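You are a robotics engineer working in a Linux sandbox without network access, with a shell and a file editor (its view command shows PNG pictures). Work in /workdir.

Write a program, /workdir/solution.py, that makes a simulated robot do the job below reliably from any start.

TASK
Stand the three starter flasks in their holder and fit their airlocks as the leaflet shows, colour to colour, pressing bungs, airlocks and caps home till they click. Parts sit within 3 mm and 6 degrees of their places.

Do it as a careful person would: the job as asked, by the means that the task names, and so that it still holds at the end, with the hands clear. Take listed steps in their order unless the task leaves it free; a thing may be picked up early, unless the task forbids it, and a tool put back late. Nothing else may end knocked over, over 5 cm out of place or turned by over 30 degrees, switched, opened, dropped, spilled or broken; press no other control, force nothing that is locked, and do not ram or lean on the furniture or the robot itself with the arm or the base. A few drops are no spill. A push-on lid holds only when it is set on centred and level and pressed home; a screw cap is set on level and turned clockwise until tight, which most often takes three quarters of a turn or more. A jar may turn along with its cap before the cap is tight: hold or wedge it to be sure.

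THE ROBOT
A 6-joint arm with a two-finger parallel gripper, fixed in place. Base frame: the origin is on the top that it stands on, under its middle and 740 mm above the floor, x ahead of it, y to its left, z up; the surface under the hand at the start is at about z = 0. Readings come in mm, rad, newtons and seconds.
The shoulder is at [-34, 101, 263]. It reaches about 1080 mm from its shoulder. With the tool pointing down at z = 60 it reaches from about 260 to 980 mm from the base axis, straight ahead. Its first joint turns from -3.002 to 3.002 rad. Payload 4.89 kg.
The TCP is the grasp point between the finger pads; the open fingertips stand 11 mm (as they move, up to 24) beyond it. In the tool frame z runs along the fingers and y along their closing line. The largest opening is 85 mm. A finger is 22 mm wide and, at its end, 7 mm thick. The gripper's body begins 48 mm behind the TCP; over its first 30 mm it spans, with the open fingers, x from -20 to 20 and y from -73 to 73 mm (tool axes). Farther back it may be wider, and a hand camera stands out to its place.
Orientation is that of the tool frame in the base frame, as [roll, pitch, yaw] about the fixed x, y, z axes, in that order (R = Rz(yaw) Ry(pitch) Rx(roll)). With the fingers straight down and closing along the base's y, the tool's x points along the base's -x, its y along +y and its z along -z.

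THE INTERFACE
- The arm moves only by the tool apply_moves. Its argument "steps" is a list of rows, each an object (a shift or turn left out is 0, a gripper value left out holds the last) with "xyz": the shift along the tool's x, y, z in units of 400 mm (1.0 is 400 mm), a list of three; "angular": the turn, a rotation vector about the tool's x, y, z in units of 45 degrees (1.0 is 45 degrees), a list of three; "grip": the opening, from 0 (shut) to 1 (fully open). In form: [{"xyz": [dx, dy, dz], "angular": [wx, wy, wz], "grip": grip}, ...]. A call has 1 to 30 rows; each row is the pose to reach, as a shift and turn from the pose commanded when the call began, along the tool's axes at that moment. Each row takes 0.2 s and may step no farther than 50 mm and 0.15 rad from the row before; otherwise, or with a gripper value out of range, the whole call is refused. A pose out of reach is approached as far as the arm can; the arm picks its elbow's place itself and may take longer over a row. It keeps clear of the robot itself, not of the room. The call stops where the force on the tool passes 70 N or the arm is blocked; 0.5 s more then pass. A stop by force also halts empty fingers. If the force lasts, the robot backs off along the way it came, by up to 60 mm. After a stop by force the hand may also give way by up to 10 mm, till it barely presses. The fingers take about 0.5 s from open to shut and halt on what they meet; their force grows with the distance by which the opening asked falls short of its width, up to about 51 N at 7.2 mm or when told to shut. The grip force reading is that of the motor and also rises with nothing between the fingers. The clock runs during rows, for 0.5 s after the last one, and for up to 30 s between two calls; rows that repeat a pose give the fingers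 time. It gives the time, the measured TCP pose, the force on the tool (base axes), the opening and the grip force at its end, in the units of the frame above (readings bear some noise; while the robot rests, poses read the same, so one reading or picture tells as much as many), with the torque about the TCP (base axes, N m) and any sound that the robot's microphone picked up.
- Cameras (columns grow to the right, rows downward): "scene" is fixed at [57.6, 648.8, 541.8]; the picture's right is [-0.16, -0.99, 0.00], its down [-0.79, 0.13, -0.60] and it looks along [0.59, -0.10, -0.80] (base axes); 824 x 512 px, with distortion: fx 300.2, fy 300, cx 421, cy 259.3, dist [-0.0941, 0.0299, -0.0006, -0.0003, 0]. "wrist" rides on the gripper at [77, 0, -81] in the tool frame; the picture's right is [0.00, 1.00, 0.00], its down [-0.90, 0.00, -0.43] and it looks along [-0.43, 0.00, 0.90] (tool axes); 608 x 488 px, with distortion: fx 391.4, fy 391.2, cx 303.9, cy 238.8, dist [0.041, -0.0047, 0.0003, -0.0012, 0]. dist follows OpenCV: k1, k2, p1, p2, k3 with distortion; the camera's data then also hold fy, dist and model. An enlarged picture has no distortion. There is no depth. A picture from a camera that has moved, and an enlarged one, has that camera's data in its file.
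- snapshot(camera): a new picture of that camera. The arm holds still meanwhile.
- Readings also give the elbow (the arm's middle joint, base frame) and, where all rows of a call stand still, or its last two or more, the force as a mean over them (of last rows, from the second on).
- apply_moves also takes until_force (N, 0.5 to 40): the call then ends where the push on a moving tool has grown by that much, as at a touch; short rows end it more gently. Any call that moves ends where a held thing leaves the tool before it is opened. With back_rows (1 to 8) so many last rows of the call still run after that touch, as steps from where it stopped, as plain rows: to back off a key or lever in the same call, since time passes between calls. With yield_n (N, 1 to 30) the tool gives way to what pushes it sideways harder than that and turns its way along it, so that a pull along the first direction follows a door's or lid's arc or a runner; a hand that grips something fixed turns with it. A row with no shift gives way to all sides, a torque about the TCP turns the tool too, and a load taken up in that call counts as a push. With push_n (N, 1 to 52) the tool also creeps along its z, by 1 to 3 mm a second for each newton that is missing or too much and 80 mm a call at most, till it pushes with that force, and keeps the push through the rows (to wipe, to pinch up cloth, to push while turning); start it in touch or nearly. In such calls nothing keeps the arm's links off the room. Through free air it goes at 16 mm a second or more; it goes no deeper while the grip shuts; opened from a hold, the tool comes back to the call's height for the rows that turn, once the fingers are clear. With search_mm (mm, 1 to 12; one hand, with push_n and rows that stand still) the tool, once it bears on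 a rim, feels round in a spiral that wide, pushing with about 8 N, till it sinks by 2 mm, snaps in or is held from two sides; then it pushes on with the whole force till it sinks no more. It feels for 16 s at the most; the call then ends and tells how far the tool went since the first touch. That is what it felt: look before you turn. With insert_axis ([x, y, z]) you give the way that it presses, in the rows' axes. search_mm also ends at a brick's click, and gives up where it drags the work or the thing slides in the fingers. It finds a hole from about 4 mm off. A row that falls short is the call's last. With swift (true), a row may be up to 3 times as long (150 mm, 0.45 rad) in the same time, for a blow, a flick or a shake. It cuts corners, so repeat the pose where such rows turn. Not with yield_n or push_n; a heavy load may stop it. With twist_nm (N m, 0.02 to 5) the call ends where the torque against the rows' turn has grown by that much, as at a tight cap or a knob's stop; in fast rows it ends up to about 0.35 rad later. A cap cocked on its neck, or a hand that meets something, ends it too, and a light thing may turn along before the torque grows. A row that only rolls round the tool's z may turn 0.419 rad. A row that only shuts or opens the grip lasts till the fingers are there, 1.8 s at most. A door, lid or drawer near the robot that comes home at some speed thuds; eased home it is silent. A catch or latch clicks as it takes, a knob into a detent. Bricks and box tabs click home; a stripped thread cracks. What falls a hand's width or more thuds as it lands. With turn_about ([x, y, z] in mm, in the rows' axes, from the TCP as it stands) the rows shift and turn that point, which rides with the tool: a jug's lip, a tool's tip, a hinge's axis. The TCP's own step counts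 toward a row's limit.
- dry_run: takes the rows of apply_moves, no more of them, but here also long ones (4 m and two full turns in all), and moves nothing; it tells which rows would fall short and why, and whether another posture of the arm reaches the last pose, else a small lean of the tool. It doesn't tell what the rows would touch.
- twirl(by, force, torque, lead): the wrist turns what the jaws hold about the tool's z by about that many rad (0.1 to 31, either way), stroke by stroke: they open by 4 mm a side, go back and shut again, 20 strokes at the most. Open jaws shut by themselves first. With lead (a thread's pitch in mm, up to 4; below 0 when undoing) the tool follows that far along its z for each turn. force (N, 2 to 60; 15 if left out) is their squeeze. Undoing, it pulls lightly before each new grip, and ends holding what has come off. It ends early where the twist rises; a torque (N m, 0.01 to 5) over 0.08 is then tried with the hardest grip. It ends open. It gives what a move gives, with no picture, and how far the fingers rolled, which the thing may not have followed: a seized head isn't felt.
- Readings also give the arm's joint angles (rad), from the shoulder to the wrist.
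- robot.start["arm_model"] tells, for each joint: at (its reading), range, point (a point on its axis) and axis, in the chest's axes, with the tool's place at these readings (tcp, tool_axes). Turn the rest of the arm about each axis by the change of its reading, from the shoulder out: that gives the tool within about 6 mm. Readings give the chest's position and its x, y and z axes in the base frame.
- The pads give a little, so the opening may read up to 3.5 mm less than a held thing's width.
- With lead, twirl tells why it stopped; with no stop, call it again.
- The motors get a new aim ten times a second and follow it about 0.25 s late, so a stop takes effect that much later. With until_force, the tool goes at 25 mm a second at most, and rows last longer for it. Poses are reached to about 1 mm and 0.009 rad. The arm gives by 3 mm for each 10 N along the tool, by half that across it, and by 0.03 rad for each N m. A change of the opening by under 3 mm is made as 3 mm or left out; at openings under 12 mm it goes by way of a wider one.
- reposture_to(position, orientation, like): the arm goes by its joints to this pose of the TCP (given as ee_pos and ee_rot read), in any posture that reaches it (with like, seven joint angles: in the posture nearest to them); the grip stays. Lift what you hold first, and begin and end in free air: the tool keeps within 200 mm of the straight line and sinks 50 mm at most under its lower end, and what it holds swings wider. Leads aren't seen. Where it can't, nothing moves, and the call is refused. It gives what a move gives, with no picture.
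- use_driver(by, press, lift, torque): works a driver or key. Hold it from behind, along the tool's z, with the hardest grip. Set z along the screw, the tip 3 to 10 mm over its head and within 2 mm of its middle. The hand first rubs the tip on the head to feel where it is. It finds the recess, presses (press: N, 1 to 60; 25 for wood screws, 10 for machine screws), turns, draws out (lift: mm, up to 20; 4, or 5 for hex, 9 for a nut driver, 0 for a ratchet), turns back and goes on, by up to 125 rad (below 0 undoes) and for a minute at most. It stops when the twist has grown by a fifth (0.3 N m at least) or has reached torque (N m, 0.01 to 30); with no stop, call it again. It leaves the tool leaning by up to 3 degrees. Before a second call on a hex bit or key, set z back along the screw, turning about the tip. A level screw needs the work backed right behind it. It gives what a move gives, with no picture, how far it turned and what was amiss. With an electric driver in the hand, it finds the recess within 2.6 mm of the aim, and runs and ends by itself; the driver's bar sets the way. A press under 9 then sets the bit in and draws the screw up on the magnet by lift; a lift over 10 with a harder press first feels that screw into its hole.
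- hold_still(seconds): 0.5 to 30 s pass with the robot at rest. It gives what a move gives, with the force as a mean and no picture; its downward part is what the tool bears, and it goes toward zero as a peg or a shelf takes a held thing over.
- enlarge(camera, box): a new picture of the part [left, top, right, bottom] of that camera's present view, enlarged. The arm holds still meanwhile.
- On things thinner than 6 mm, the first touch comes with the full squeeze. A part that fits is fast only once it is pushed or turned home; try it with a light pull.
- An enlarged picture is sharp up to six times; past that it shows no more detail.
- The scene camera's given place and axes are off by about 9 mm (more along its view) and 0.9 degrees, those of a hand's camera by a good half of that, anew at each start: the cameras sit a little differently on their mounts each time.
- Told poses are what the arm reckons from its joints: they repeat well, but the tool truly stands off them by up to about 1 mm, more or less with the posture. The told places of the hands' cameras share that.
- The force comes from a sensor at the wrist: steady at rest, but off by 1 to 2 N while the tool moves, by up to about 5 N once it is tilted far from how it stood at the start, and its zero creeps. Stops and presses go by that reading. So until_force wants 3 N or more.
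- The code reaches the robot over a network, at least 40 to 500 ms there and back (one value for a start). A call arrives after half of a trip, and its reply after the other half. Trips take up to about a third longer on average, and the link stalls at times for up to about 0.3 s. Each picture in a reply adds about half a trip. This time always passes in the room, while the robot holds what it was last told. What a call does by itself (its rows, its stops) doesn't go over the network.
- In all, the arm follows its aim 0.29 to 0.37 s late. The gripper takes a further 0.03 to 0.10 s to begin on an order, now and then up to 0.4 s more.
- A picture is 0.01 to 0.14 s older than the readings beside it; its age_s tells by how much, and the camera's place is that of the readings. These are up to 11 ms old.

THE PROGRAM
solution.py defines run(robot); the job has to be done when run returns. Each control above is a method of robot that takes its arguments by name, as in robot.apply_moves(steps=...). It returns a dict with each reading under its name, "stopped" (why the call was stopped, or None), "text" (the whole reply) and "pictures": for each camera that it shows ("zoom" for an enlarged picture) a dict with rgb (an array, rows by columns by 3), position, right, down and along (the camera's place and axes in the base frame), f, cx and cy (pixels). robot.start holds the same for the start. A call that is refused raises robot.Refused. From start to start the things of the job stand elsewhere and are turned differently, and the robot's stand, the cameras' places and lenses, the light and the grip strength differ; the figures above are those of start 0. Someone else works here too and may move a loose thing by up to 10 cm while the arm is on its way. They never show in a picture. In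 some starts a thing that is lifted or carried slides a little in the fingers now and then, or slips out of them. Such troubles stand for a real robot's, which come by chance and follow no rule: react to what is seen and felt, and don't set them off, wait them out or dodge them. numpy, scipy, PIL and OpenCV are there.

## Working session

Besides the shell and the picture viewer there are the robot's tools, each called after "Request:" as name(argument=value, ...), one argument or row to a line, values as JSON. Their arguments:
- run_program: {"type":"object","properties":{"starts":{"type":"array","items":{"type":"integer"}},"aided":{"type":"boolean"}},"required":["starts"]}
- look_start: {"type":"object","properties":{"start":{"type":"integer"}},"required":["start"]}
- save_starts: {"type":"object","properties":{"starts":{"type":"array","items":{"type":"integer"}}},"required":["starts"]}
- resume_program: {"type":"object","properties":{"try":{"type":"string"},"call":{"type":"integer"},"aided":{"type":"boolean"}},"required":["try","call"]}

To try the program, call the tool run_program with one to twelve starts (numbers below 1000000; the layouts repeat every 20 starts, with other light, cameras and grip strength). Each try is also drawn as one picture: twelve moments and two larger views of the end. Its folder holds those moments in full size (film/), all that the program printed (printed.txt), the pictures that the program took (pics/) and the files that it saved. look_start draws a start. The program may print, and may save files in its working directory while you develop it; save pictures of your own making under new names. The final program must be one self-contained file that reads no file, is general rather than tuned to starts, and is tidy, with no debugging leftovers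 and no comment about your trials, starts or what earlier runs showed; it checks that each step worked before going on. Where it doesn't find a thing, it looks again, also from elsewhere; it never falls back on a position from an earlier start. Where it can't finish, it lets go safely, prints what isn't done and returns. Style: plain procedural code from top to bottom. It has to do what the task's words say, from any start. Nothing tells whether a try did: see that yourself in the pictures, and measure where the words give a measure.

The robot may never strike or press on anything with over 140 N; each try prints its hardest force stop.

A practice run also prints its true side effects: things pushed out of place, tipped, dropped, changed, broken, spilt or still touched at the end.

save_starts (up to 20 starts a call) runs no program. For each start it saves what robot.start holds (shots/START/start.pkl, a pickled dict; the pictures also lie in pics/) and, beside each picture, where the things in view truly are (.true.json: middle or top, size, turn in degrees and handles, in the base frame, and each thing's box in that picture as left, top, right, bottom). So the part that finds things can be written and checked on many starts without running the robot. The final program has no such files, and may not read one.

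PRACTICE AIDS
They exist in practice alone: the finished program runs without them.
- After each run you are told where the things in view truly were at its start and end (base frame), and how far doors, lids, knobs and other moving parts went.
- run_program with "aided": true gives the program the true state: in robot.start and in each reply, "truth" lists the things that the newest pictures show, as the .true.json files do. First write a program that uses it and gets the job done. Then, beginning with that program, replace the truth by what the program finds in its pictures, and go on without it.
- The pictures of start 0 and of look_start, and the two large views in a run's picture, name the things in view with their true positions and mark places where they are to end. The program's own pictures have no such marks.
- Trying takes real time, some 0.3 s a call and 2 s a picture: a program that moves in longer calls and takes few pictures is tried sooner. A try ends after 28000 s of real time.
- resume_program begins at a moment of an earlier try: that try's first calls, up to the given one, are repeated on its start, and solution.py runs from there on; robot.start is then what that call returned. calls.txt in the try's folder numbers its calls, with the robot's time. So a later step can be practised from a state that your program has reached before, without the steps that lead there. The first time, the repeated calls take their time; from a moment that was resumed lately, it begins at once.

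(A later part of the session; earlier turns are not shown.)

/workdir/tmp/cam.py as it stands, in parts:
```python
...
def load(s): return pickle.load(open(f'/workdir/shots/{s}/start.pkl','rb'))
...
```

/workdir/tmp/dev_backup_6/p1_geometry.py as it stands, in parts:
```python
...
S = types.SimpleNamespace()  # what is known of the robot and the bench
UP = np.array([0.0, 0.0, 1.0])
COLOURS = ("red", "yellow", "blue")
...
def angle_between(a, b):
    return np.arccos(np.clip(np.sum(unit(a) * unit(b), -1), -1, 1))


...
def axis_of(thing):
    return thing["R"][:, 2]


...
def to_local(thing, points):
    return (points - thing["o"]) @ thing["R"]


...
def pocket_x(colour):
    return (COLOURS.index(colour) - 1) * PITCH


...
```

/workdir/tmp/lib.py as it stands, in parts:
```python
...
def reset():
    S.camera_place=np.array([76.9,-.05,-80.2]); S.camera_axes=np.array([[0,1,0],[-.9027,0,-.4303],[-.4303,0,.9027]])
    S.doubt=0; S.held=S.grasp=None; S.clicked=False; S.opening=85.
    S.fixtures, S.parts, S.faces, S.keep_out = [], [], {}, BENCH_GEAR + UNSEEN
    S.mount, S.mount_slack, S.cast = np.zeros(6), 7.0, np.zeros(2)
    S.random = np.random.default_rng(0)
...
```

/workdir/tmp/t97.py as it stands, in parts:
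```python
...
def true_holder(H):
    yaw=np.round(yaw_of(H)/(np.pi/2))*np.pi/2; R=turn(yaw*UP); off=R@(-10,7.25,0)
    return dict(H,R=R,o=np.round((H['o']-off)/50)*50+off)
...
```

Request:
run_program(
  starts=[1024,1025,1026,1027,1028,1029,1030,1031,1032,1033,1034,1035],
  aided=true,
)

```text
start 1024: the program ran to its end; ended at 531 s after 329 calls; force stops 0; side effects: none; picture: runs/074_start1024/film.png
truly, at the start (base frame, mm): red taped flask middle [1006.0, -309.0, 70.0], turned -111.0 degrees; white airlock bell middle [372.0, -313.0, 21.0], turned -36.0 degrees; yellow taped flask middle [838.0, -378.0, 70.0], turned -21.0 degrees; white airlock bell middle [405.0, -500.0, 21.0], turned 10.0 degrees; blue taped flask middle [1009.0, -155.0, 70.0], turned -78.0 degrees; white airlock bell middle [573.0, -280.0, 21.0], turned -109.0 degrees; red bung middle [526.0, -82.0, 16.0], turned 104.0 degrees; red banded airlock middle [471.0, -206.0, 17.0], turned 95.0 degrees; red dust cap middle [479.0, -286.0, 6.0], turned 59.0 degrees; yellow bung middle [733.0, -380.0, 16.0], turned -132.0 degrees; yellow banded airlock middle [659.0, -248.0, 25.0], turned -127.0 degrees; yellow dust cap middle [635.0, -88.0, 6.0], turned 29.0 degrees; blue bung middle [724.0, -70.0, 16.0], turned -85.0 degrees; blue banded airlock middle [448.0, -367.0, 17.0], turned -107.0 degrees; blue dust cap middle [391.0, -573.0, 6.0], turned 86.0 degrees; grain hopper middle [215.0, -322.0, 50.0], turned -90.0 degrees
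truly, at the end (base frame, mm): red taped flask middle [867.0, -257.0, 76.0], turned -167.0 degrees; white airlock bell middle [652.0, -258.0, 185.0], turned -6.0 degrees; yellow taped flask middle [757.0, -259.0, 78.0], turned -31.0 degrees; white airlock bell middle [868.0, -256.0, 185.0], turned 51.0 degrees; blue taped flask middle [652.0, -257.0, 76.0], turned 167.0 degrees; white airlock bell middle [750.0, -265.0, 187.0], turned -139.0 degrees; red bung middle [867.0, -257.0, 142.0], turned 101.0 degrees; red banded airlock middle [867.0, -257.0, 177.0], turned 124.0 degrees; red dust cap middle [867.0, -257.0, 221.0], turned 81.0 degrees; yellow bung middle [753.0, -262.0, 144.0], turned -123.0 degrees; yellow banded airlock middle [751.0, -264.0, 179.0], turned 36.0 degrees; yellow dust cap middle [748.0, -267.0, 223.0], turned 21.0 degrees; blue bung middle [652.0, -257.0, 142.0], turned -100.0 degrees; blue banded airlock middle [652.0, -257.0, 177.0], turned 175.0 degrees; blue dust cap middle [652.0, -257.0, 221.0], turned 109.0 degrees
END red tilt 0 [6.0, 146.0] centre in holder [ 0.2  0.8 76. ] est [ 0.6 -0.1 75.1]
END yellow tilt 4 [5.0, 152.0] centre in holder [ 2.2  2.7 78. ] est [ 3.6  2.3 78.2]
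END blue tilt 0 [6.0, 146.0] centre in holder [-0.8  0.6 76. ] est [-0.3  0.5 75.3]
cpu 57
All three flasks stand in the holder with their airlocks fitted.

start 1025: the program ran to its end; ended at 453 s after 278 calls; force stops 0; side effects: none; picture: runs/074_start1025/film.png
truly, at the start (base frame, mm): red taped flask middle [297.0, 402.0, 70.0], turned -56.0 degrees; white airlock bell middle [-8.0, 566.0, 21.0], turned -46.0 degrees; yellow taped flask middle [118.0, 262.0, 70.0], turned -157.0 degrees; white airlock bell middle [65.0, 748.0, 21.0], turned 70.0 degrees; blue taped flask middle [-8.0, 421.0, 70.0], turned 117.0 degrees; white airlock bell middle [302.0, 834.0, 21.0], turned -63.0 degrees; red bung middle [29.0, 681.0, 16.0], turned -51.0 degrees; red banded airlock middle [-194.0, 830.0, 17.0], turned 83.0 degrees; red dust cap middle [82.0, 860.0, 6.0], turned 173.0 degrees; yellow bung middle [186.0, 769.0, 16.0], turned 157.0 degrees; yellow banded airlock middle [-87.0, 781.0, 17.0], turned -169.0 degrees; yellow dust cap middle [-49.0, 683.0, 6.0], turned 126.0 degrees; blue bung middle [223.0, 917.0, 16.0], turned 133.0 degrees; blue banded airlock middle [123.0, 881.0, 17.0], turned -139.0 degrees; blue dust cap middle [276.0, 711.0, 6.0], turned 80.0 degrees
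truly, at the end (base frame, mm): red taped flask middle [143.0, 432.0, 76.0], turned -37.0 degrees; yellow taped flask middle [141.0, 544.0, 78.0], turned 104.0 degrees; white airlock bell middle [137.0, 551.0, 187.0], turned 38.0 degrees; blue taped flask middle [142.0, 648.0, 76.0], turned 123.0 degrees; white airlock bell middle [142.0, 649.0, 185.0], turned -54.0 degrees; red bung middle [143.0, 432.0, 142.0], turned -73.0 degrees; red banded airlock middle [143.0, 432.0, 177.0], turned 43.0 degrees; red dust cap middle [143.0, 432.0, 221.0], turned -149.0 degrees; yellow bung middle [138.0, 548.0, 144.0], turned 156.0 degrees; yellow banded airlock middle [136.0, 550.0, 179.0], turned -11.0 degrees; yellow dust cap middle [134.0, 552.0, 223.0], turned 133.0 degrees; blue bung middle [142.0, 648.0, 142.0], turned -166.0 degrees; blue banded airlock middle [142.0, 648.0, 177.0], turned 4.0 degrees; blue dust cap middle [142.0, 648.0, 221.0], turned 87.0 degrees
END red tilt 0 [6.0, 146.0] centre in holder [ 1.4 -0.3 76. ] est [ 1.1  0.3 75.9]
END yellow tilt 4 [4.0, 153.0] centre in holder [ 5.4  1.8 78. ] est [ 4.1  1.6 78.4]
END blue tilt 0 [6.0, 146.0] centre in holder [ 1.4  1.  76. ] est [ 0.6  1.2 75.6]
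cpu 44
All three flasks stand in the holder with their airlocks fitted.

start 1026: the program ran to its end; ended at 611 s after 338 calls; force stops 0; side effects: none; picture: runs/074_start1026/film.png
truly, at the start (base frame, mm): red taped flask middle [333.0, 206.0, 70.0], turned 11.0 degrees; white airlock bell middle [-22.0, 423.0, 21.0], turned -48.0 degrees; yellow taped flask middle [24.0, 334.0, 70.0], turned 62.0 degrees; white airlock bell middle [192.0, 873.0, 21.0], turned 149.0 degrees; blue taped flask middle [287.0, 358.0, 70.0], turned -100.0 degrees; white airlock bell middle [35.0, 720.0, 21.0], turned 130.0 degrees; red bung middle [204.0, 798.0, 16.0], turned -149.0 degrees; red banded airlock middle [125.0, 655.0, 26.0], turned -53.0 degrees; red dust cap middle [293.0, 503.0, 6.0], turned -152.0 degrees; yellow bung middle [327.0, 653.0, 16.0], turned 158.0 degrees; yellow banded airlock middle [30.0, 650.0, 17.0], turned 78.0 degrees; yellow dust cap middle [7.0, 558.0, 6.0], turned 113.0 degrees; blue bung middle [90.0, 796.0, 16.0], turned 156.0 degrees; blue banded airlock middle [-49.0, 657.0, 17.0], turned -154.0 degrees; blue dust cap middle [-98.0, 870.0, 6.0], turned 167.0 degrees
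truly, at the end (base frame, mm): red taped flask middle [144.0, 431.0, 76.0], turned 54.0 degrees; white airlock bell middle [137.0, 550.0, 187.0], turned -61.0 degrees; yellow taped flask middle [142.0, 544.0, 78.0], turned -31.0 degrees; white airlock bell middle [143.0, 649.0, 185.0], turned 148.0 degrees; blue taped flask middle [143.0, 648.0, 76.0], turned -54.0 degrees; white airlock bell middle [145.0, 432.0, 185.0], turned 126.0 degrees; red bung middle [144.0, 431.0, 142.0], turned -157.0 degrees; red banded airlock middle [144.0, 431.0, 177.0], turned -38.0 degrees; red dust cap middle [144.0, 431.0, 221.0], turned -144.0 degrees; yellow bung middle [139.0, 548.0, 144.0], turned 172.0 degrees; yellow banded airlock middle [137.0, 550.0, 179.0], turned -135.0 degrees; yellow dust cap middle [135.0, 553.0, 223.0], turned 120.0 degrees; blue bung middle [143.0, 648.0, 142.0], turned 148.0 degrees; blue banded airlock middle [143.0, 648.0, 177.0], turned -17.0 degrees; blue dust cap middle [143.0, 648.0, 221.0], turned 144.0 degrees
blue flask: the fingers did not take it
red cap: it did not go in
END red tilt 0 [6.0, 146.0] centre in holder [-1.3 -1.2 76. ] est [-1.1 -1.  76.1]
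END yellow tilt 4 [4.0, 153.0] centre in holder [ 3.7  0.8 78. ] est [ 3.6  1.6 78.4]
END blue tilt 0 [6.0, 146.0] centre in holder [-0.3 -0.1 76. ] est [-0.5  0.7 76. ]
cpu 69
All three flasks stand in the holder with their airlocks fitted.

start 1027: the program ran to its end; ended at 497 s after 283 calls; force stops 0; side effects: none; picture: runs/074_start1027/film.png
truly, at the start (base frame, mm): red taped flask middle [281.0, 426.0, 70.0], turned 117.0 degrees; white airlock bell middle [317.0, 689.0, 21.0], turned -64.0 degrees; yellow taped flask middle [107.0, 292.0, 70.0], turned 91.0 degrees; white airlock bell middle [211.0, 817.0, 21.0], turned -80.0 degrees; blue taped flask middle [-5.0, 458.0, 70.0], turned 36.0 degrees; white airlock bell middle [-199.0, 721.0, 21.0], turned 72.0 degrees; red bung middle [230.0, 573.0, 17.0], turned -34.0 degrees; red banded airlock middle [292.0, 773.0, 17.0], turned 173.0 degrees; red dust cap middle [-3.0, 696.0, 6.0], turned 165.0 degrees; yellow bung middle [25.0, 980.0, 16.0], turned -142.0 degrees; yellow banded airlock middle [-118.0, 904.0, 17.0], turned 152.0 degrees; yellow dust cap middle [109.0, 761.0, 6.0], turned -109.0 degrees; blue bung middle [95.0, 886.0, 16.0], turned 71.0 degrees; blue banded airlock middle [18.0, 599.0, 17.0], turned -93.0 degrees; blue dust cap middle [116.0, 964.0, 6.0], turned -55.0 degrees; airlock leaflet middle [-182.0, 436.0, 133.0], turned 90.0 degrees
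truly, at the end (base frame, mm): red taped flask middle [143.0, 432.0, 76.0], turned 129.0 degrees; white airlock bell middle [140.0, 648.0, 185.0], turned -49.0 degrees; yellow taped flask middle [142.0, 544.0, 78.0], turned 172.0 degrees; white airlock bell middle [137.0, 551.0, 187.0], turned -79.0 degrees; blue taped flask middle [143.0, 648.0, 76.0], turned 33.0 degrees; white airlock bell middle [142.0, 433.0, 185.0], turned 63.0 degrees; red bung middle [143.0, 432.0, 142.0], turned -4.0 degrees; red banded airlock middle [143.0, 432.0, 177.0], turned -36.0 degrees; red dust cap middle [143.0, 432.0, 221.0], turned 149.0 degrees; yellow bung middle [139.0, 548.0, 144.0], turned -78.0 degrees; yellow banded airlock middle [137.0, 550.0, 179.0], turned 9.0 degrees; yellow dust cap middle [135.0, 553.0, 223.0], turned -124.0 degrees; blue bung middle [143.0, 648.0, 142.0], turned 70.0 degrees; blue banded airlock middle [143.0, 648.0, 177.0], turned 166.0 degrees; blue dust cap middle [143.0, 648.0, 221.0], turned 20.0 degrees
END red tilt 0 [6.0, 146.0] centre in holder [ 0.4  0.6 76. ] est [ 0.  -0.2 76.1]
END yellow tilt 4 [4.0, 153.0] centre in holder [ 4.4  1.5 78. ] est [ 4.1  0.8 78.5]
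END blue tilt 0 [6.0, 146.0] centre in holder [ 0.4  0.5 76. ] est [ 0.6 -0.  75.9]
cpu 52
All three flasks stand in the holder with their airlocks fitted.

start 1028: the program ran to its end; ended at 472 s after 299 calls; force stops 0; side effects: none; picture: runs/074_start1028/film.png
truly, at the start (base frame, mm): red taped flask middle [380.0, 250.0, 70.0], turned 128.0 degrees; white airlock bell middle [459.0, 624.0, 21.0], turned -138.0 degrees; yellow taped flask middle [367.0, 503.0, 70.0], turned -70.0 degrees; white airlock bell middle [254.0, 796.0, 21.0], turned -71.0 degrees; blue taped flask middle [162.0, 291.0, 70.0], turned 110.0 degrees; white airlock bell middle [156.0, 526.0, 21.0], turned -86.0 degrees; red bung middle [140.0, 661.0, 16.0], turned 129.0 degrees; red banded airlock middle [-9.0, 883.0, 17.0], turned 166.0 degrees; red dust cap middle [62.0, 650.0, 6.0], turned 88.0 degrees; yellow bung middle [469.0, 899.0, 16.0], turned 46.0 degrees; yellow banded airlock middle [161.0, 779.0, 17.0], turned 161.0 degrees; yellow dust cap middle [413.0, 823.0, 6.0], turned -69.0 degrees; blue bung middle [83.0, 494.0, 16.0], turned -35.0 degrees; blue banded airlock middle [422.0, 728.0, 17.0], turned -93.0 degrees; blue dust cap middle [376.0, 642.0, 6.0], turned 82.0 degrees; long dip tube middle [306.0, -108.0, 128.0], turned 90.0 degrees
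truly, at the end (base frame, mm): red taped flask middle [243.0, 433.0, 76.0], turned 155.0 degrees; white airlock bell middle [244.0, 649.0, 185.0], turned -117.0 degrees; yellow taped flask middle [242.0, 544.0, 78.0], turned -54.0 degrees; white airlock bell middle [237.0, 554.0, 187.0], turned -86.0 degrees; blue taped flask middle [243.0, 648.0, 76.0], turned 32.0 degrees; white airlock bell middle [243.0, 433.0, 185.0], turned -146.0 degrees; red bung middle [243.0, 433.0, 142.0], turned 107.0 degrees; red banded airlock middle [243.0, 433.0, 177.0], turned 38.0 degrees; red dust cap middle [243.0, 433.0, 221.0], turned 50.0 degrees; yellow bung middle [240.0, 549.0, 144.0], turned 120.0 degrees; yellow banded airlock middle [238.0, 551.0, 179.0], turned -52.0 degrees; yellow dust cap middle [237.0, 554.0, 223.0], turned -69.0 degrees; blue bung middle [243.0, 648.0, 142.0], turned -43.0 degrees; blue banded airlock middle [243.0, 648.0, 177.0], turned 5.0 degrees; blue dust cap middle [243.0, 648.0, 221.0], turned 90.0 degrees
yellow airlock: the fingers did not take it
END red tilt 0 [6.0, 146.0] centre in holder [ 0.8 -0.3 76. ] est [-0.8 -0.8 76.2]
END yellow tilt 4 [5.0, 152.0] centre in holder [ 3.8  0.7 78. ] est [ 3.2  0.1 77.5]
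END blue tilt 0 [6.0, 146.0] centre in holder [-0.2 -0.2 76. ] est [-1.5 -0.6 76.2]
cpu 46
All three flasks stand in the holder with their airlocks fitted.

start 1029: the program ran to its end; ended at 553 s after 305 calls; force stops 0; side effects: none; picture: runs/074_start1029/film.png
truly, at the start (base frame, mm): red taped flask middle [904.0, -85.0, 70.0], turned -175.0 degrees; white airlock bell middle [525.0, -476.0, 21.0], turned -167.0 degrees; yellow taped flask middle [1037.0, -117.0, 70.0], turned 100.0 degrees; white airlock bell middle [748.0, -169.0, 21.0], turned -38.0 degrees; blue taped flask middle [1069.0, -354.0, 70.0], turned -149.0 degrees; white airlock bell middle [501.0, -253.0, 21.0], turned -67.0 degrees; red bung middle [653.0, -303.0, 16.0], turned 33.0 degrees; red banded airlock middle [484.0, -562.0, 17.0], turned -3.0 degrees; red dust cap middle [665.0, -598.0, 6.0], turned -126.0 degrees; yellow bung middle [699.0, -95.0, 16.0], turned 103.0 degrees; yellow banded airlock middle [717.0, -383.0, 17.0], turned -153.0 degrees; yellow dust cap middle [847.0, -357.0, 6.0], turned 3.0 degrees; blue bung middle [552.0, -53.0, 16.0], turned -100.0 degrees; blue banded airlock middle [924.0, -418.0, 17.0], turned 167.0 degrees; blue dust cap middle [555.0, -344.0, 6.0], turned 172.0 degrees
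truly, at the end (base frame, mm): red taped flask middle [968.0, -257.0, 76.0], turned -82.0 degrees; white airlock bell middle [850.0, -266.0, 187.0], turned -131.0 degrees; yellow taped flask middle [857.0, -259.0, 78.0], turned 14.0 degrees; white airlock bell middle [753.0, -258.0, 185.0], turned -55.0 degrees; blue taped flask middle [752.0, -258.0, 76.0], turned -54.0 degrees; white airlock bell middle [966.0, -258.0, 185.0], turned 12.0 degrees; red bung middle [968.0, -257.0, 142.0], turned -61.0 degrees; red banded airlock middle [968.0, -257.0, 177.0], turned 135.0 degrees; red dust cap middle [968.0, -257.0, 221.0], turned -74.0 degrees; yellow bung middle [853.0, -263.0, 144.0], turned -78.0 degrees; yellow banded airlock middle [851.0, -265.0, 179.0], turned 115.0 degrees; yellow dust cap middle [849.0, -267.0, 223.0], turned 26.0 degrees; blue bung middle [752.0, -258.0, 142.0], turned -108.0 degrees; blue banded airlock middle [752.0, -258.0, 177.0], turned 129.0 degrees; blue dust cap middle [752.0, -258.0, 221.0], turned -173.0 degrees
yellow bung: it slipped from the fingers
END red tilt 0 [6.0, 146.0] centre in holder [-1.  -0.7 76. ] est [ 0.3  0.1 74.9]
END yellow tilt 4 [4.0, 153.0] centre in holder [ 2.   1.3 78. ] est [ 2.9  2.1 77.7]
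END blue tilt 0 [6.0, 146.0] centre in holder [-1.   0.3 76. ] est [ 0.4  0.5 75.2]
cpu 54
All three flasks stand in the holder with their airlocks fitted.

start 1030: the program ran to its end; ended at 555 s after 306 calls; force stops 0; side effects: none; picture: runs/074_start1030/film.png
truly, at the start (base frame, mm): red taped flask middle [304.0, 443.0, 70.0], turned 93.0 degrees; white airlock bell middle [-56.0, 524.0, 21.0], turned 15.0 degrees; yellow taped flask middle [12.0, 327.0, 70.0], turned -66.0 degrees; white airlock bell middle [258.0, 526.0, 21.0], turned 175.0 degrees; blue taped flask middle [134.0, 177.0, 70.0], turned -128.0 degrees; white airlock bell middle [202.0, 786.0, 21.0], turned 157.0 degrees; red bung middle [105.0, 769.0, 16.0], turned -169.0 degrees; red banded airlock middle [-27.0, 973.0, 17.0], turned 84.0 degrees; red dust cap middle [-21.0, 625.0, 6.0], turned -84.0 degrees; yellow bung middle [313.0, 661.0, 16.0], turned -79.0 degrees; yellow banded airlock middle [2.0, 537.0, 17.0], turned -3.0 degrees; yellow dust cap middle [408.0, 827.0, 6.0], turned -82.0 degrees; blue bung middle [64.0, 659.0, 16.0], turned 140.0 degrees; blue banded airlock middle [308.0, 764.0, 17.0], turned -62.0 degrees; blue dust cap middle [234.0, 907.0, 6.0], turned 92.0 degrees; airlock leaflet middle [-191.0, 473.0, 133.0], turned 88.0 degrees
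truly, at the end (base frame, mm): red taped flask middle [143.0, 432.0, 76.0], turned 105.0 degrees; yellow taped flask middle [141.0, 544.0, 78.0], turned -31.0 degrees; white airlock bell middle [144.0, 648.0, 185.0], turned -178.0 degrees; blue taped flask middle [143.0, 648.0, 76.0], turned 168.0 degrees; white airlock bell middle [135.0, 553.0, 187.0], turned 169.0 degrees; red bung middle [143.0, 432.0, 142.0], turned 177.0 degrees; red banded airlock middle [143.0, 432.0, 177.0], turned -28.0 degrees; red dust cap middle [143.0, 432.0, 221.0], turned -129.0 degrees; yellow bung middle [138.0, 548.0, 144.0], turned -64.0 degrees; yellow banded airlock middle [137.0, 550.0, 179.0], turned 0.0 degrees; yellow dust cap middle [134.0, 552.0, 223.0], turned -67.0 degrees; blue bung middle [143.0, 648.0, 142.0], turned 132.0 degrees; blue banded airlock middle [143.0, 648.0, 177.0], turned 13.0 degrees; blue dust cap middle [143.0, 648.0, 221.0], turned 153.0 degrees; airlock leaflet middle [-191.0, 473.0, 133.0], turned 88.0 degrees
blue cap: the fingers did not take it
END red tilt 0 [6.0, 146.0] centre in holder [-0.3  0.6 76. ] est [ 0.2 -0.3 76.1]
END yellow tilt 4 [5.0, 152.0] centre in holder [ 3.7  2.7 78. ] est [ 4.1  0.9 78.5]
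END blue tilt 0 [6.0, 146.0] centre in holder [-0.3  0.8 76. ] est [ 0.4 -0.6 75.6]
cpu 50
All three flasks stand in the holder with their airlocks fitted.

start 1031: the program ran to its end; ended at 483 s after 317 calls; force stops 0; side effects: none; picture: runs/074_start1031/film.png
truly, at the start (base frame, mm): red taped flask middle [346.0, 290.0, 70.0], turned 133.0 degrees; white airlock bell middle [424.0, 857.0, 21.0], turned -48.0 degrees; yellow taped flask middle [209.0, 281.0, 70.0], turned -107.0 degrees; white airlock bell middle [358.0, 523.0, 21.0], turned 24.0 degrees; blue taped flask middle [91.0, 414.0, 70.0], turned -64.0 degrees; white airlock bell middle [147.0, 758.0, 21.0], turned 144.0 degrees; red bung middle [275.0, 769.0, 16.0], turned 56.0 degrees; red banded airlock middle [299.0, 847.0, 17.0], turned 89.0 degrees; red dust cap middle [491.0, 767.0, 6.0], turned -154.0 degrees; yellow bung middle [128.0, 697.0, 16.0], turned -120.0 degrees; yellow banded airlock middle [242.0, 538.0, 26.0], turned -23.0 degrees; yellow dust cap middle [194.0, 846.0, 6.0], turned -81.0 degrees; blue bung middle [263.0, 942.0, 16.0], turned 147.0 degrees; blue banded airlock middle [167.0, 626.0, 24.0], turned 104.0 degrees; blue dust cap middle [407.0, 655.0, 6.0], turned -141.0 degrees; airlock leaflet middle [-86.0, 542.0, 133.0], turned 88.0 degrees
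truly, at the end (base frame, mm): red taped flask middle [245.0, 433.0, 76.0], turned 153.0 degrees; white airlock bell middle [243.0, 648.0, 185.0], turned 9.0 degrees; yellow taped flask middle [241.0, 543.0, 78.0], turned -144.0 degrees; white airlock bell middle [235.0, 550.0, 187.0], turned 33.0 degrees; blue taped flask middle [243.0, 648.0, 76.0], turned -97.0 degrees; white airlock bell middle [244.0, 434.0, 185.0], turned 147.0 degrees; red bung middle [245.0, 433.0, 142.0], turned 41.0 degrees; red banded airlock middle [245.0, 433.0, 177.0], turned 18.0 degrees; red dust cap middle [245.0, 433.0, 221.0], turned -154.0 degrees; yellow bung middle [237.0, 547.0, 144.0], turned -136.0 degrees; yellow banded airlock middle [236.0, 549.0, 179.0], turned -132.0 degrees; yellow dust cap middle [233.0, 551.0, 223.0], turned -56.0 degrees; blue bung middle [243.0, 648.0, 142.0], turned -135.0 degrees; blue banded airlock middle [243.0, 648.0, 177.0], turned 23.0 degrees; blue dust cap middle [243.0, 648.0, 221.0], turned -134.0 degrees
END red tilt 0 [6.0, 146.0] centre in holder [ 2.  -2.2 76. ] est [ 1.5 -1.4 75.7]
END yellow tilt 4 [5.0, 152.0] centre in holder [ 4.  2. 78.] est [ 3.5  1.9 78.7]
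END blue tilt 0 [6.0, 146.0] centre in holder [ 1.   0.2 76. ] est [ 0.   0.6 75.7]
cpu 58
All three flasks stand in the holder with their airlocks fitted.

start 1032: the program ran to its end; ended at 521 s after 293 calls; force stops 0; side effects: none; picture: runs/074_start1032/film.png
truly, at the start (base frame, mm): red taped flask middle [379.0, -129.0, 70.0], turned -18.0 degrees; white airlock bell middle [247.0, -755.0, 21.0], turned 67.0 degrees; yellow taped flask middle [389.0, -364.0, 70.0], turned -9.0 degrees; white airlock bell middle [555.0, -692.0, 21.0], turned 112.0 degrees; blue taped flask middle [109.0, -275.0, 70.0], turned 76.0 degrees; white airlock bell middle [360.0, -470.0, 21.0], turned 0.0 degrees; red bung middle [501.0, -645.0, 16.0], turned 103.0 degrees; red banded airlock middle [215.0, -705.0, 17.0], turned -89.0 degrees; red dust cap middle [374.0, -264.0, 6.0], turned -159.0 degrees; yellow bung middle [218.0, -599.0, 16.0], turned -172.0 degrees; yellow banded airlock middle [414.0, -496.0, 17.0], turned -34.0 degrees; yellow dust cap middle [298.0, -605.0, 6.0], turned -103.0 degrees; blue bung middle [93.0, -720.0, 16.0], turned 92.0 degrees; blue banded airlock middle [327.0, -710.0, 17.0], turned -108.0 degrees; blue dust cap middle [113.0, -420.0, 6.0], turned 2.0 degrees
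truly, at the end (base frame, mm): red taped flask middle [258.0, -233.0, 76.0], turned -20.0 degrees; white airlock bell middle [262.0, -352.0, 187.0], turned 78.0 degrees; yellow taped flask middle [258.0, -344.0, 78.0], turned -31.0 degrees; white airlock bell middle [258.0, -449.0, 185.0], turned 88.0 degrees; blue taped flask middle [258.0, -449.0, 76.0], turned 103.0 degrees; white airlock bell middle [259.0, -232.0, 185.0], turned -1.0 degrees; red bung middle [258.0, -233.0, 142.0], turned 88.0 degrees; red banded airlock middle [258.0, -233.0, 177.0], turned 7.0 degrees; red dust cap middle [258.0, -233.0, 221.0], turned -159.0 degrees; yellow bung middle [261.0, -348.0, 144.0], turned -165.0 degrees; yellow banded airlock middle [263.0, -350.0, 179.0], turned -154.0 degrees; yellow dust cap middle [264.0, -353.0, 223.0], turned -148.0 degrees; blue bung middle [258.0, -449.0, 142.0], turned 105.0 degrees; blue banded airlock middle [258.0, -449.0, 177.0], turned -118.0 degrees; blue dust cap middle [258.0, -449.0, 221.0], turned 2.0 degrees; airlock leaflet middle [592.0, -291.0, 133.0], turned -88.0 degrees
END red tilt 0 [6.0, 146.0] centre in holder [ 1.   0.8 76. ] est [ 0.1  0.4 75.7]
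END yellow tilt 4 [4.0, 153.0] centre in holder [ 4.   0.9 78. ] est [ 3.6  0.5 78.3]
END blue tilt 0 [6.0, 146.0] centre in holder [ 1.  1. 76.] est [-0.1  0.7 75.8]
cpu 50
All three flasks stand in the holder with their airlocks fitted.

start 1033: the program ran to its end; ended at 522 s after 297 calls; force stops 0; side effects: none; picture: runs/074_start1033/film.png
truly, at the start (base frame, mm): red taped flask middle [454.0, -373.0, 70.0], turned 126.0 degrees; white airlock bell middle [853.0, -164.0, 21.0], turned 16.0 degrees; yellow taped flask middle [347.0, -58.0, 70.0], turned 53.0 degrees; white airlock bell middle [583.0, -59.0, 21.0], turned -167.0 degrees; blue taped flask middle [249.0, -245.0, 70.0], turned -23.0 degrees; white airlock bell middle [861.0, -274.0, 21.0], turned 100.0 degrees; red bung middle [680.0, -389.0, 16.0], turned 139.0 degrees; red banded airlock middle [658.0, -45.0, 17.0], turned -41.0 degrees; red dust cap middle [663.0, -299.0, 6.0], turned -72.0 degrees; yellow bung middle [824.0, -409.0, 16.0], turned 103.0 degrees; yellow banded airlock middle [691.0, -133.0, 17.0], turned 74.0 degrees; yellow dust cap middle [779.0, -340.0, 6.0], turned 35.0 degrees; blue bung middle [728.0, -211.0, 16.0], turned -170.0 degrees; blue banded airlock middle [806.0, -90.0, 17.0], turned 172.0 degrees; blue dust cap middle [841.0, 59.0, 6.0], turned -59.0 degrees; airlock leaflet middle [487.0, 129.0, 133.0], turned -4.0 degrees
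truly, at the end (base frame, mm): red taped flask middle [381.0, -193.0, 76.0], turned 132.0 degrees; white airlock bell middle [501.0, -188.0, 187.0], turned -3.0 degrees; yellow taped flask middle [494.0, -192.0, 78.0], turned 14.0 degrees; white airlock bell middle [382.0, -193.0, 185.0], turned 49.0 degrees; blue taped flask middle [598.0, -192.0, 76.0], turned -36.0 degrees; white airlock bell middle [597.0, -193.0, 185.0], turned 86.0 degrees; red bung middle [381.0, -193.0, 142.0], turned 70.0 degrees; red banded airlock middle [381.0, -193.0, 177.0], turned -141.0 degrees; red dust cap middle [381.0, -193.0, 221.0], turned -42.0 degrees; yellow bung middle [498.0, -189.0, 144.0], turned 100.0 degrees; yellow banded airlock middle [500.0, -187.0, 179.0], turned -102.0 degrees; yellow dust cap middle [503.0, -186.0, 223.0], turned 34.0 degrees; blue bung middle [598.0, -192.0, 142.0], turned -172.0 degrees; blue banded airlock middle [598.0, -192.0, 177.0], turned -137.0 degrees; blue dust cap middle [598.0, -192.0, 221.0], turned -40.0 degrees
red bung: it slipped from the fingers
END red tilt 0 [6.0, 146.0] centre in holder [-1.6 -0.3 76. ] est [-0.5 -1.8 75.3]
END yellow tilt 4 [5.0, 152.0] centre in holder [ 3.4  0.8 78. ] est [ 4.1 -0.5 78.1]
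END blue tilt 0 [6.0, 146.0] centre in holder [-0.6  1.  76. ] est [ 0.3 -0.9 75.1]
cpu 54
All three flasks stand in the holder with their airlocks fitted.

start 1034: the program ran to its end; ended at 577 s after 322 calls; force stops 0; side effects: none; picture: runs/074_start1034/film.png
truly, at the start (base frame, mm): red taped flask middle [280.0, 293.0, 70.0], turned -144.0 degrees; white airlock bell middle [39.0, 632.0, 21.0], turned -114.0 degrees; yellow taped flask middle [10.0, 472.0, 70.0], turned 58.0 degrees; white airlock bell middle [17.0, 562.0, 21.0], turned -154.0 degrees; blue taped flask middle [126.0, 236.0, 70.0], turned 70.0 degrees; white airlock bell middle [279.0, 775.0, 21.0], turned -34.0 degrees; red bung middle [75.0, 934.0, 16.0], turned -167.0 degrees; red banded airlock middle [164.0, 646.0, 25.0], turned -125.0 degrees; red dust cap middle [111.0, 787.0, 6.0], turned 4.0 degrees; yellow bung middle [191.0, 808.0, 16.0], turned -64.0 degrees; yellow banded airlock middle [324.0, 659.0, 17.0], turned 38.0 degrees; yellow dust cap middle [-148.0, 853.0, 6.0], turned 8.0 degrees; blue bung middle [163.0, 914.0, 16.0], turned -62.0 degrees; blue banded airlock middle [32.0, 766.0, 17.0], turned -172.0 degrees; blue dust cap middle [375.0, 812.0, 6.0], turned -44.0 degrees
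truly, at the end (base frame, mm): red taped flask middle [144.0, 431.0, 76.0], turned -117.0 degrees; white airlock bell middle [135.0, 549.0, 187.0], turned -116.0 degrees; yellow taped flask middle [141.0, 543.0, 78.0], turned 59.0 degrees; blue taped flask middle [143.0, 648.0, 76.0], turned 147.0 degrees; white airlock bell middle [143.0, 649.0, 185.0], turned -24.0 degrees; red bung middle [144.0, 431.0, 142.0], turned 96.0 degrees; red banded airlock middle [144.0, 431.0, 177.0], turned -88.0 degrees; red dust cap middle [144.0, 431.0, 221.0], turned 20.0 degrees; yellow bung middle [137.0, 547.0, 144.0], turned -65.0 degrees; yellow banded airlock middle [135.0, 549.0, 179.0], turned -22.0 degrees; yellow dust cap middle [133.0, 551.0, 223.0], turned -46.0 degrees; blue bung middle [143.0, 648.0, 142.0], turned -1.0 degrees; blue banded airlock middle [143.0, 648.0, 177.0], turned -1.0 degrees; blue dust cap middle [143.0, 648.0, 221.0], turned -36.0 degrees
yellow cap: the fingers did not take it
END red tilt 0 [6.0, 146.0] centre in holder [-0.3 -1.1 76. ] est [-1.  -0.8 76.1]
END yellow tilt 4 [5.0, 152.0] centre in holder [ 3.7  2.1 78. ] est [ 2.8  2.  78.3]
END blue tilt 0 [6.0, 146.0] centre in holder [ 0.7  0.2 76. ] est [-0.6  0.  75.9]
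cpu 62
All three flasks stand in the holder with their airlocks fitted.

start 1035: the program ran to its end; ended at 520 s after 306 calls; force stops 0; side effects: none; picture: runs/074_start1035/film.png
truly, at the start (base frame, mm): red taped flask middle [447.0, 385.0, 70.0], turned -64.0 degrees; white airlock bell middle [138.0, 962.0, 21.0], turned 99.0 degrees; yellow taped flask middle [118.0, 437.0, 70.0], turned 105.0 degrees; white airlock bell middle [333.0, 545.0, 21.0], turned -144.0 degrees; blue taped flask middle [267.0, 169.0, 70.0], turned 116.0 degrees; white airlock bell middle [105.0, 707.0, 21.0], turned -54.0 degrees; red bung middle [185.0, 845.0, 16.0], turned -90.0 degrees; red banded airlock middle [-33.0, 869.0, 17.0], turned -174.0 degrees; red dust cap middle [109.0, 623.0, 6.0], turned -146.0 degrees; yellow bung middle [318.0, 917.0, 16.0], turned 63.0 degrees; yellow banded airlock middle [231.0, 630.0, 25.0], turned 110.0 degrees; yellow dust cap middle [164.0, 778.0, 6.0], turned -161.0 degrees; blue bung middle [124.0, 539.0, 16.0], turned 143.0 degrees; blue banded airlock middle [352.0, 779.0, 17.0], turned 113.0 degrees; blue dust cap middle [446.0, 836.0, 6.0], turned -22.0 degrees; airlock leaflet middle [-76.0, 520.0, 133.0], turned 86.0 degrees
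truly, at the end (base frame, mm): red taped flask middle [243.0, 432.0, 76.0], turned -44.0 degrees; white airlock bell middle [233.0, 551.0, 187.0], turned -12.0 degrees; yellow taped flask middle [241.0, 543.0, 78.0], turned 104.0 degrees; white airlock bell middle [243.0, 647.0, 185.0], turned -132.0 degrees; blue taped flask middle [243.0, 648.0, 76.0], turned -122.0 degrees; white airlock bell middle [243.0, 432.0, 185.0], turned -82.0 degrees; red bung middle [243.0, 432.0, 142.0], turned -125.0 degrees; red banded airlock middle [243.0, 432.0, 177.0], turned 36.0 degrees; red dust cap middle [243.0, 432.0, 221.0], turned 170.0 degrees; yellow bung middle [237.0, 547.0, 144.0], turned 108.0 degrees; yellow banded airlock middle [235.0, 548.0, 179.0], turned 2.0 degrees; yellow dust cap middle [232.0, 551.0, 223.0], turned -139.0 degrees; blue bung middle [243.0, 648.0, 142.0], turned 128.0 degrees; blue banded airlock middle [243.0, 648.0, 177.0], turned -7.0 degrees; blue dust cap middle [243.0, 648.0, 221.0], turned 38.0 degrees
END red tilt 0 [6.0, 146.0] centre in holder [-0.5 -0.5 76. ] est [ 0.3 -0.3 75.9]
END yellow tilt 4 [4.0, 153.0] centre in holder [ 2.5  1.5 78. ] est [ 2.9  1.8 78.9]
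END blue tilt 0 [6.0, 146.0] centre in holder [-0.5 -0.4 76. ] est [-0.1 -0.1 76.1]
cpu 56
All three flasks stand in the holder with their airlocks fitted.
```

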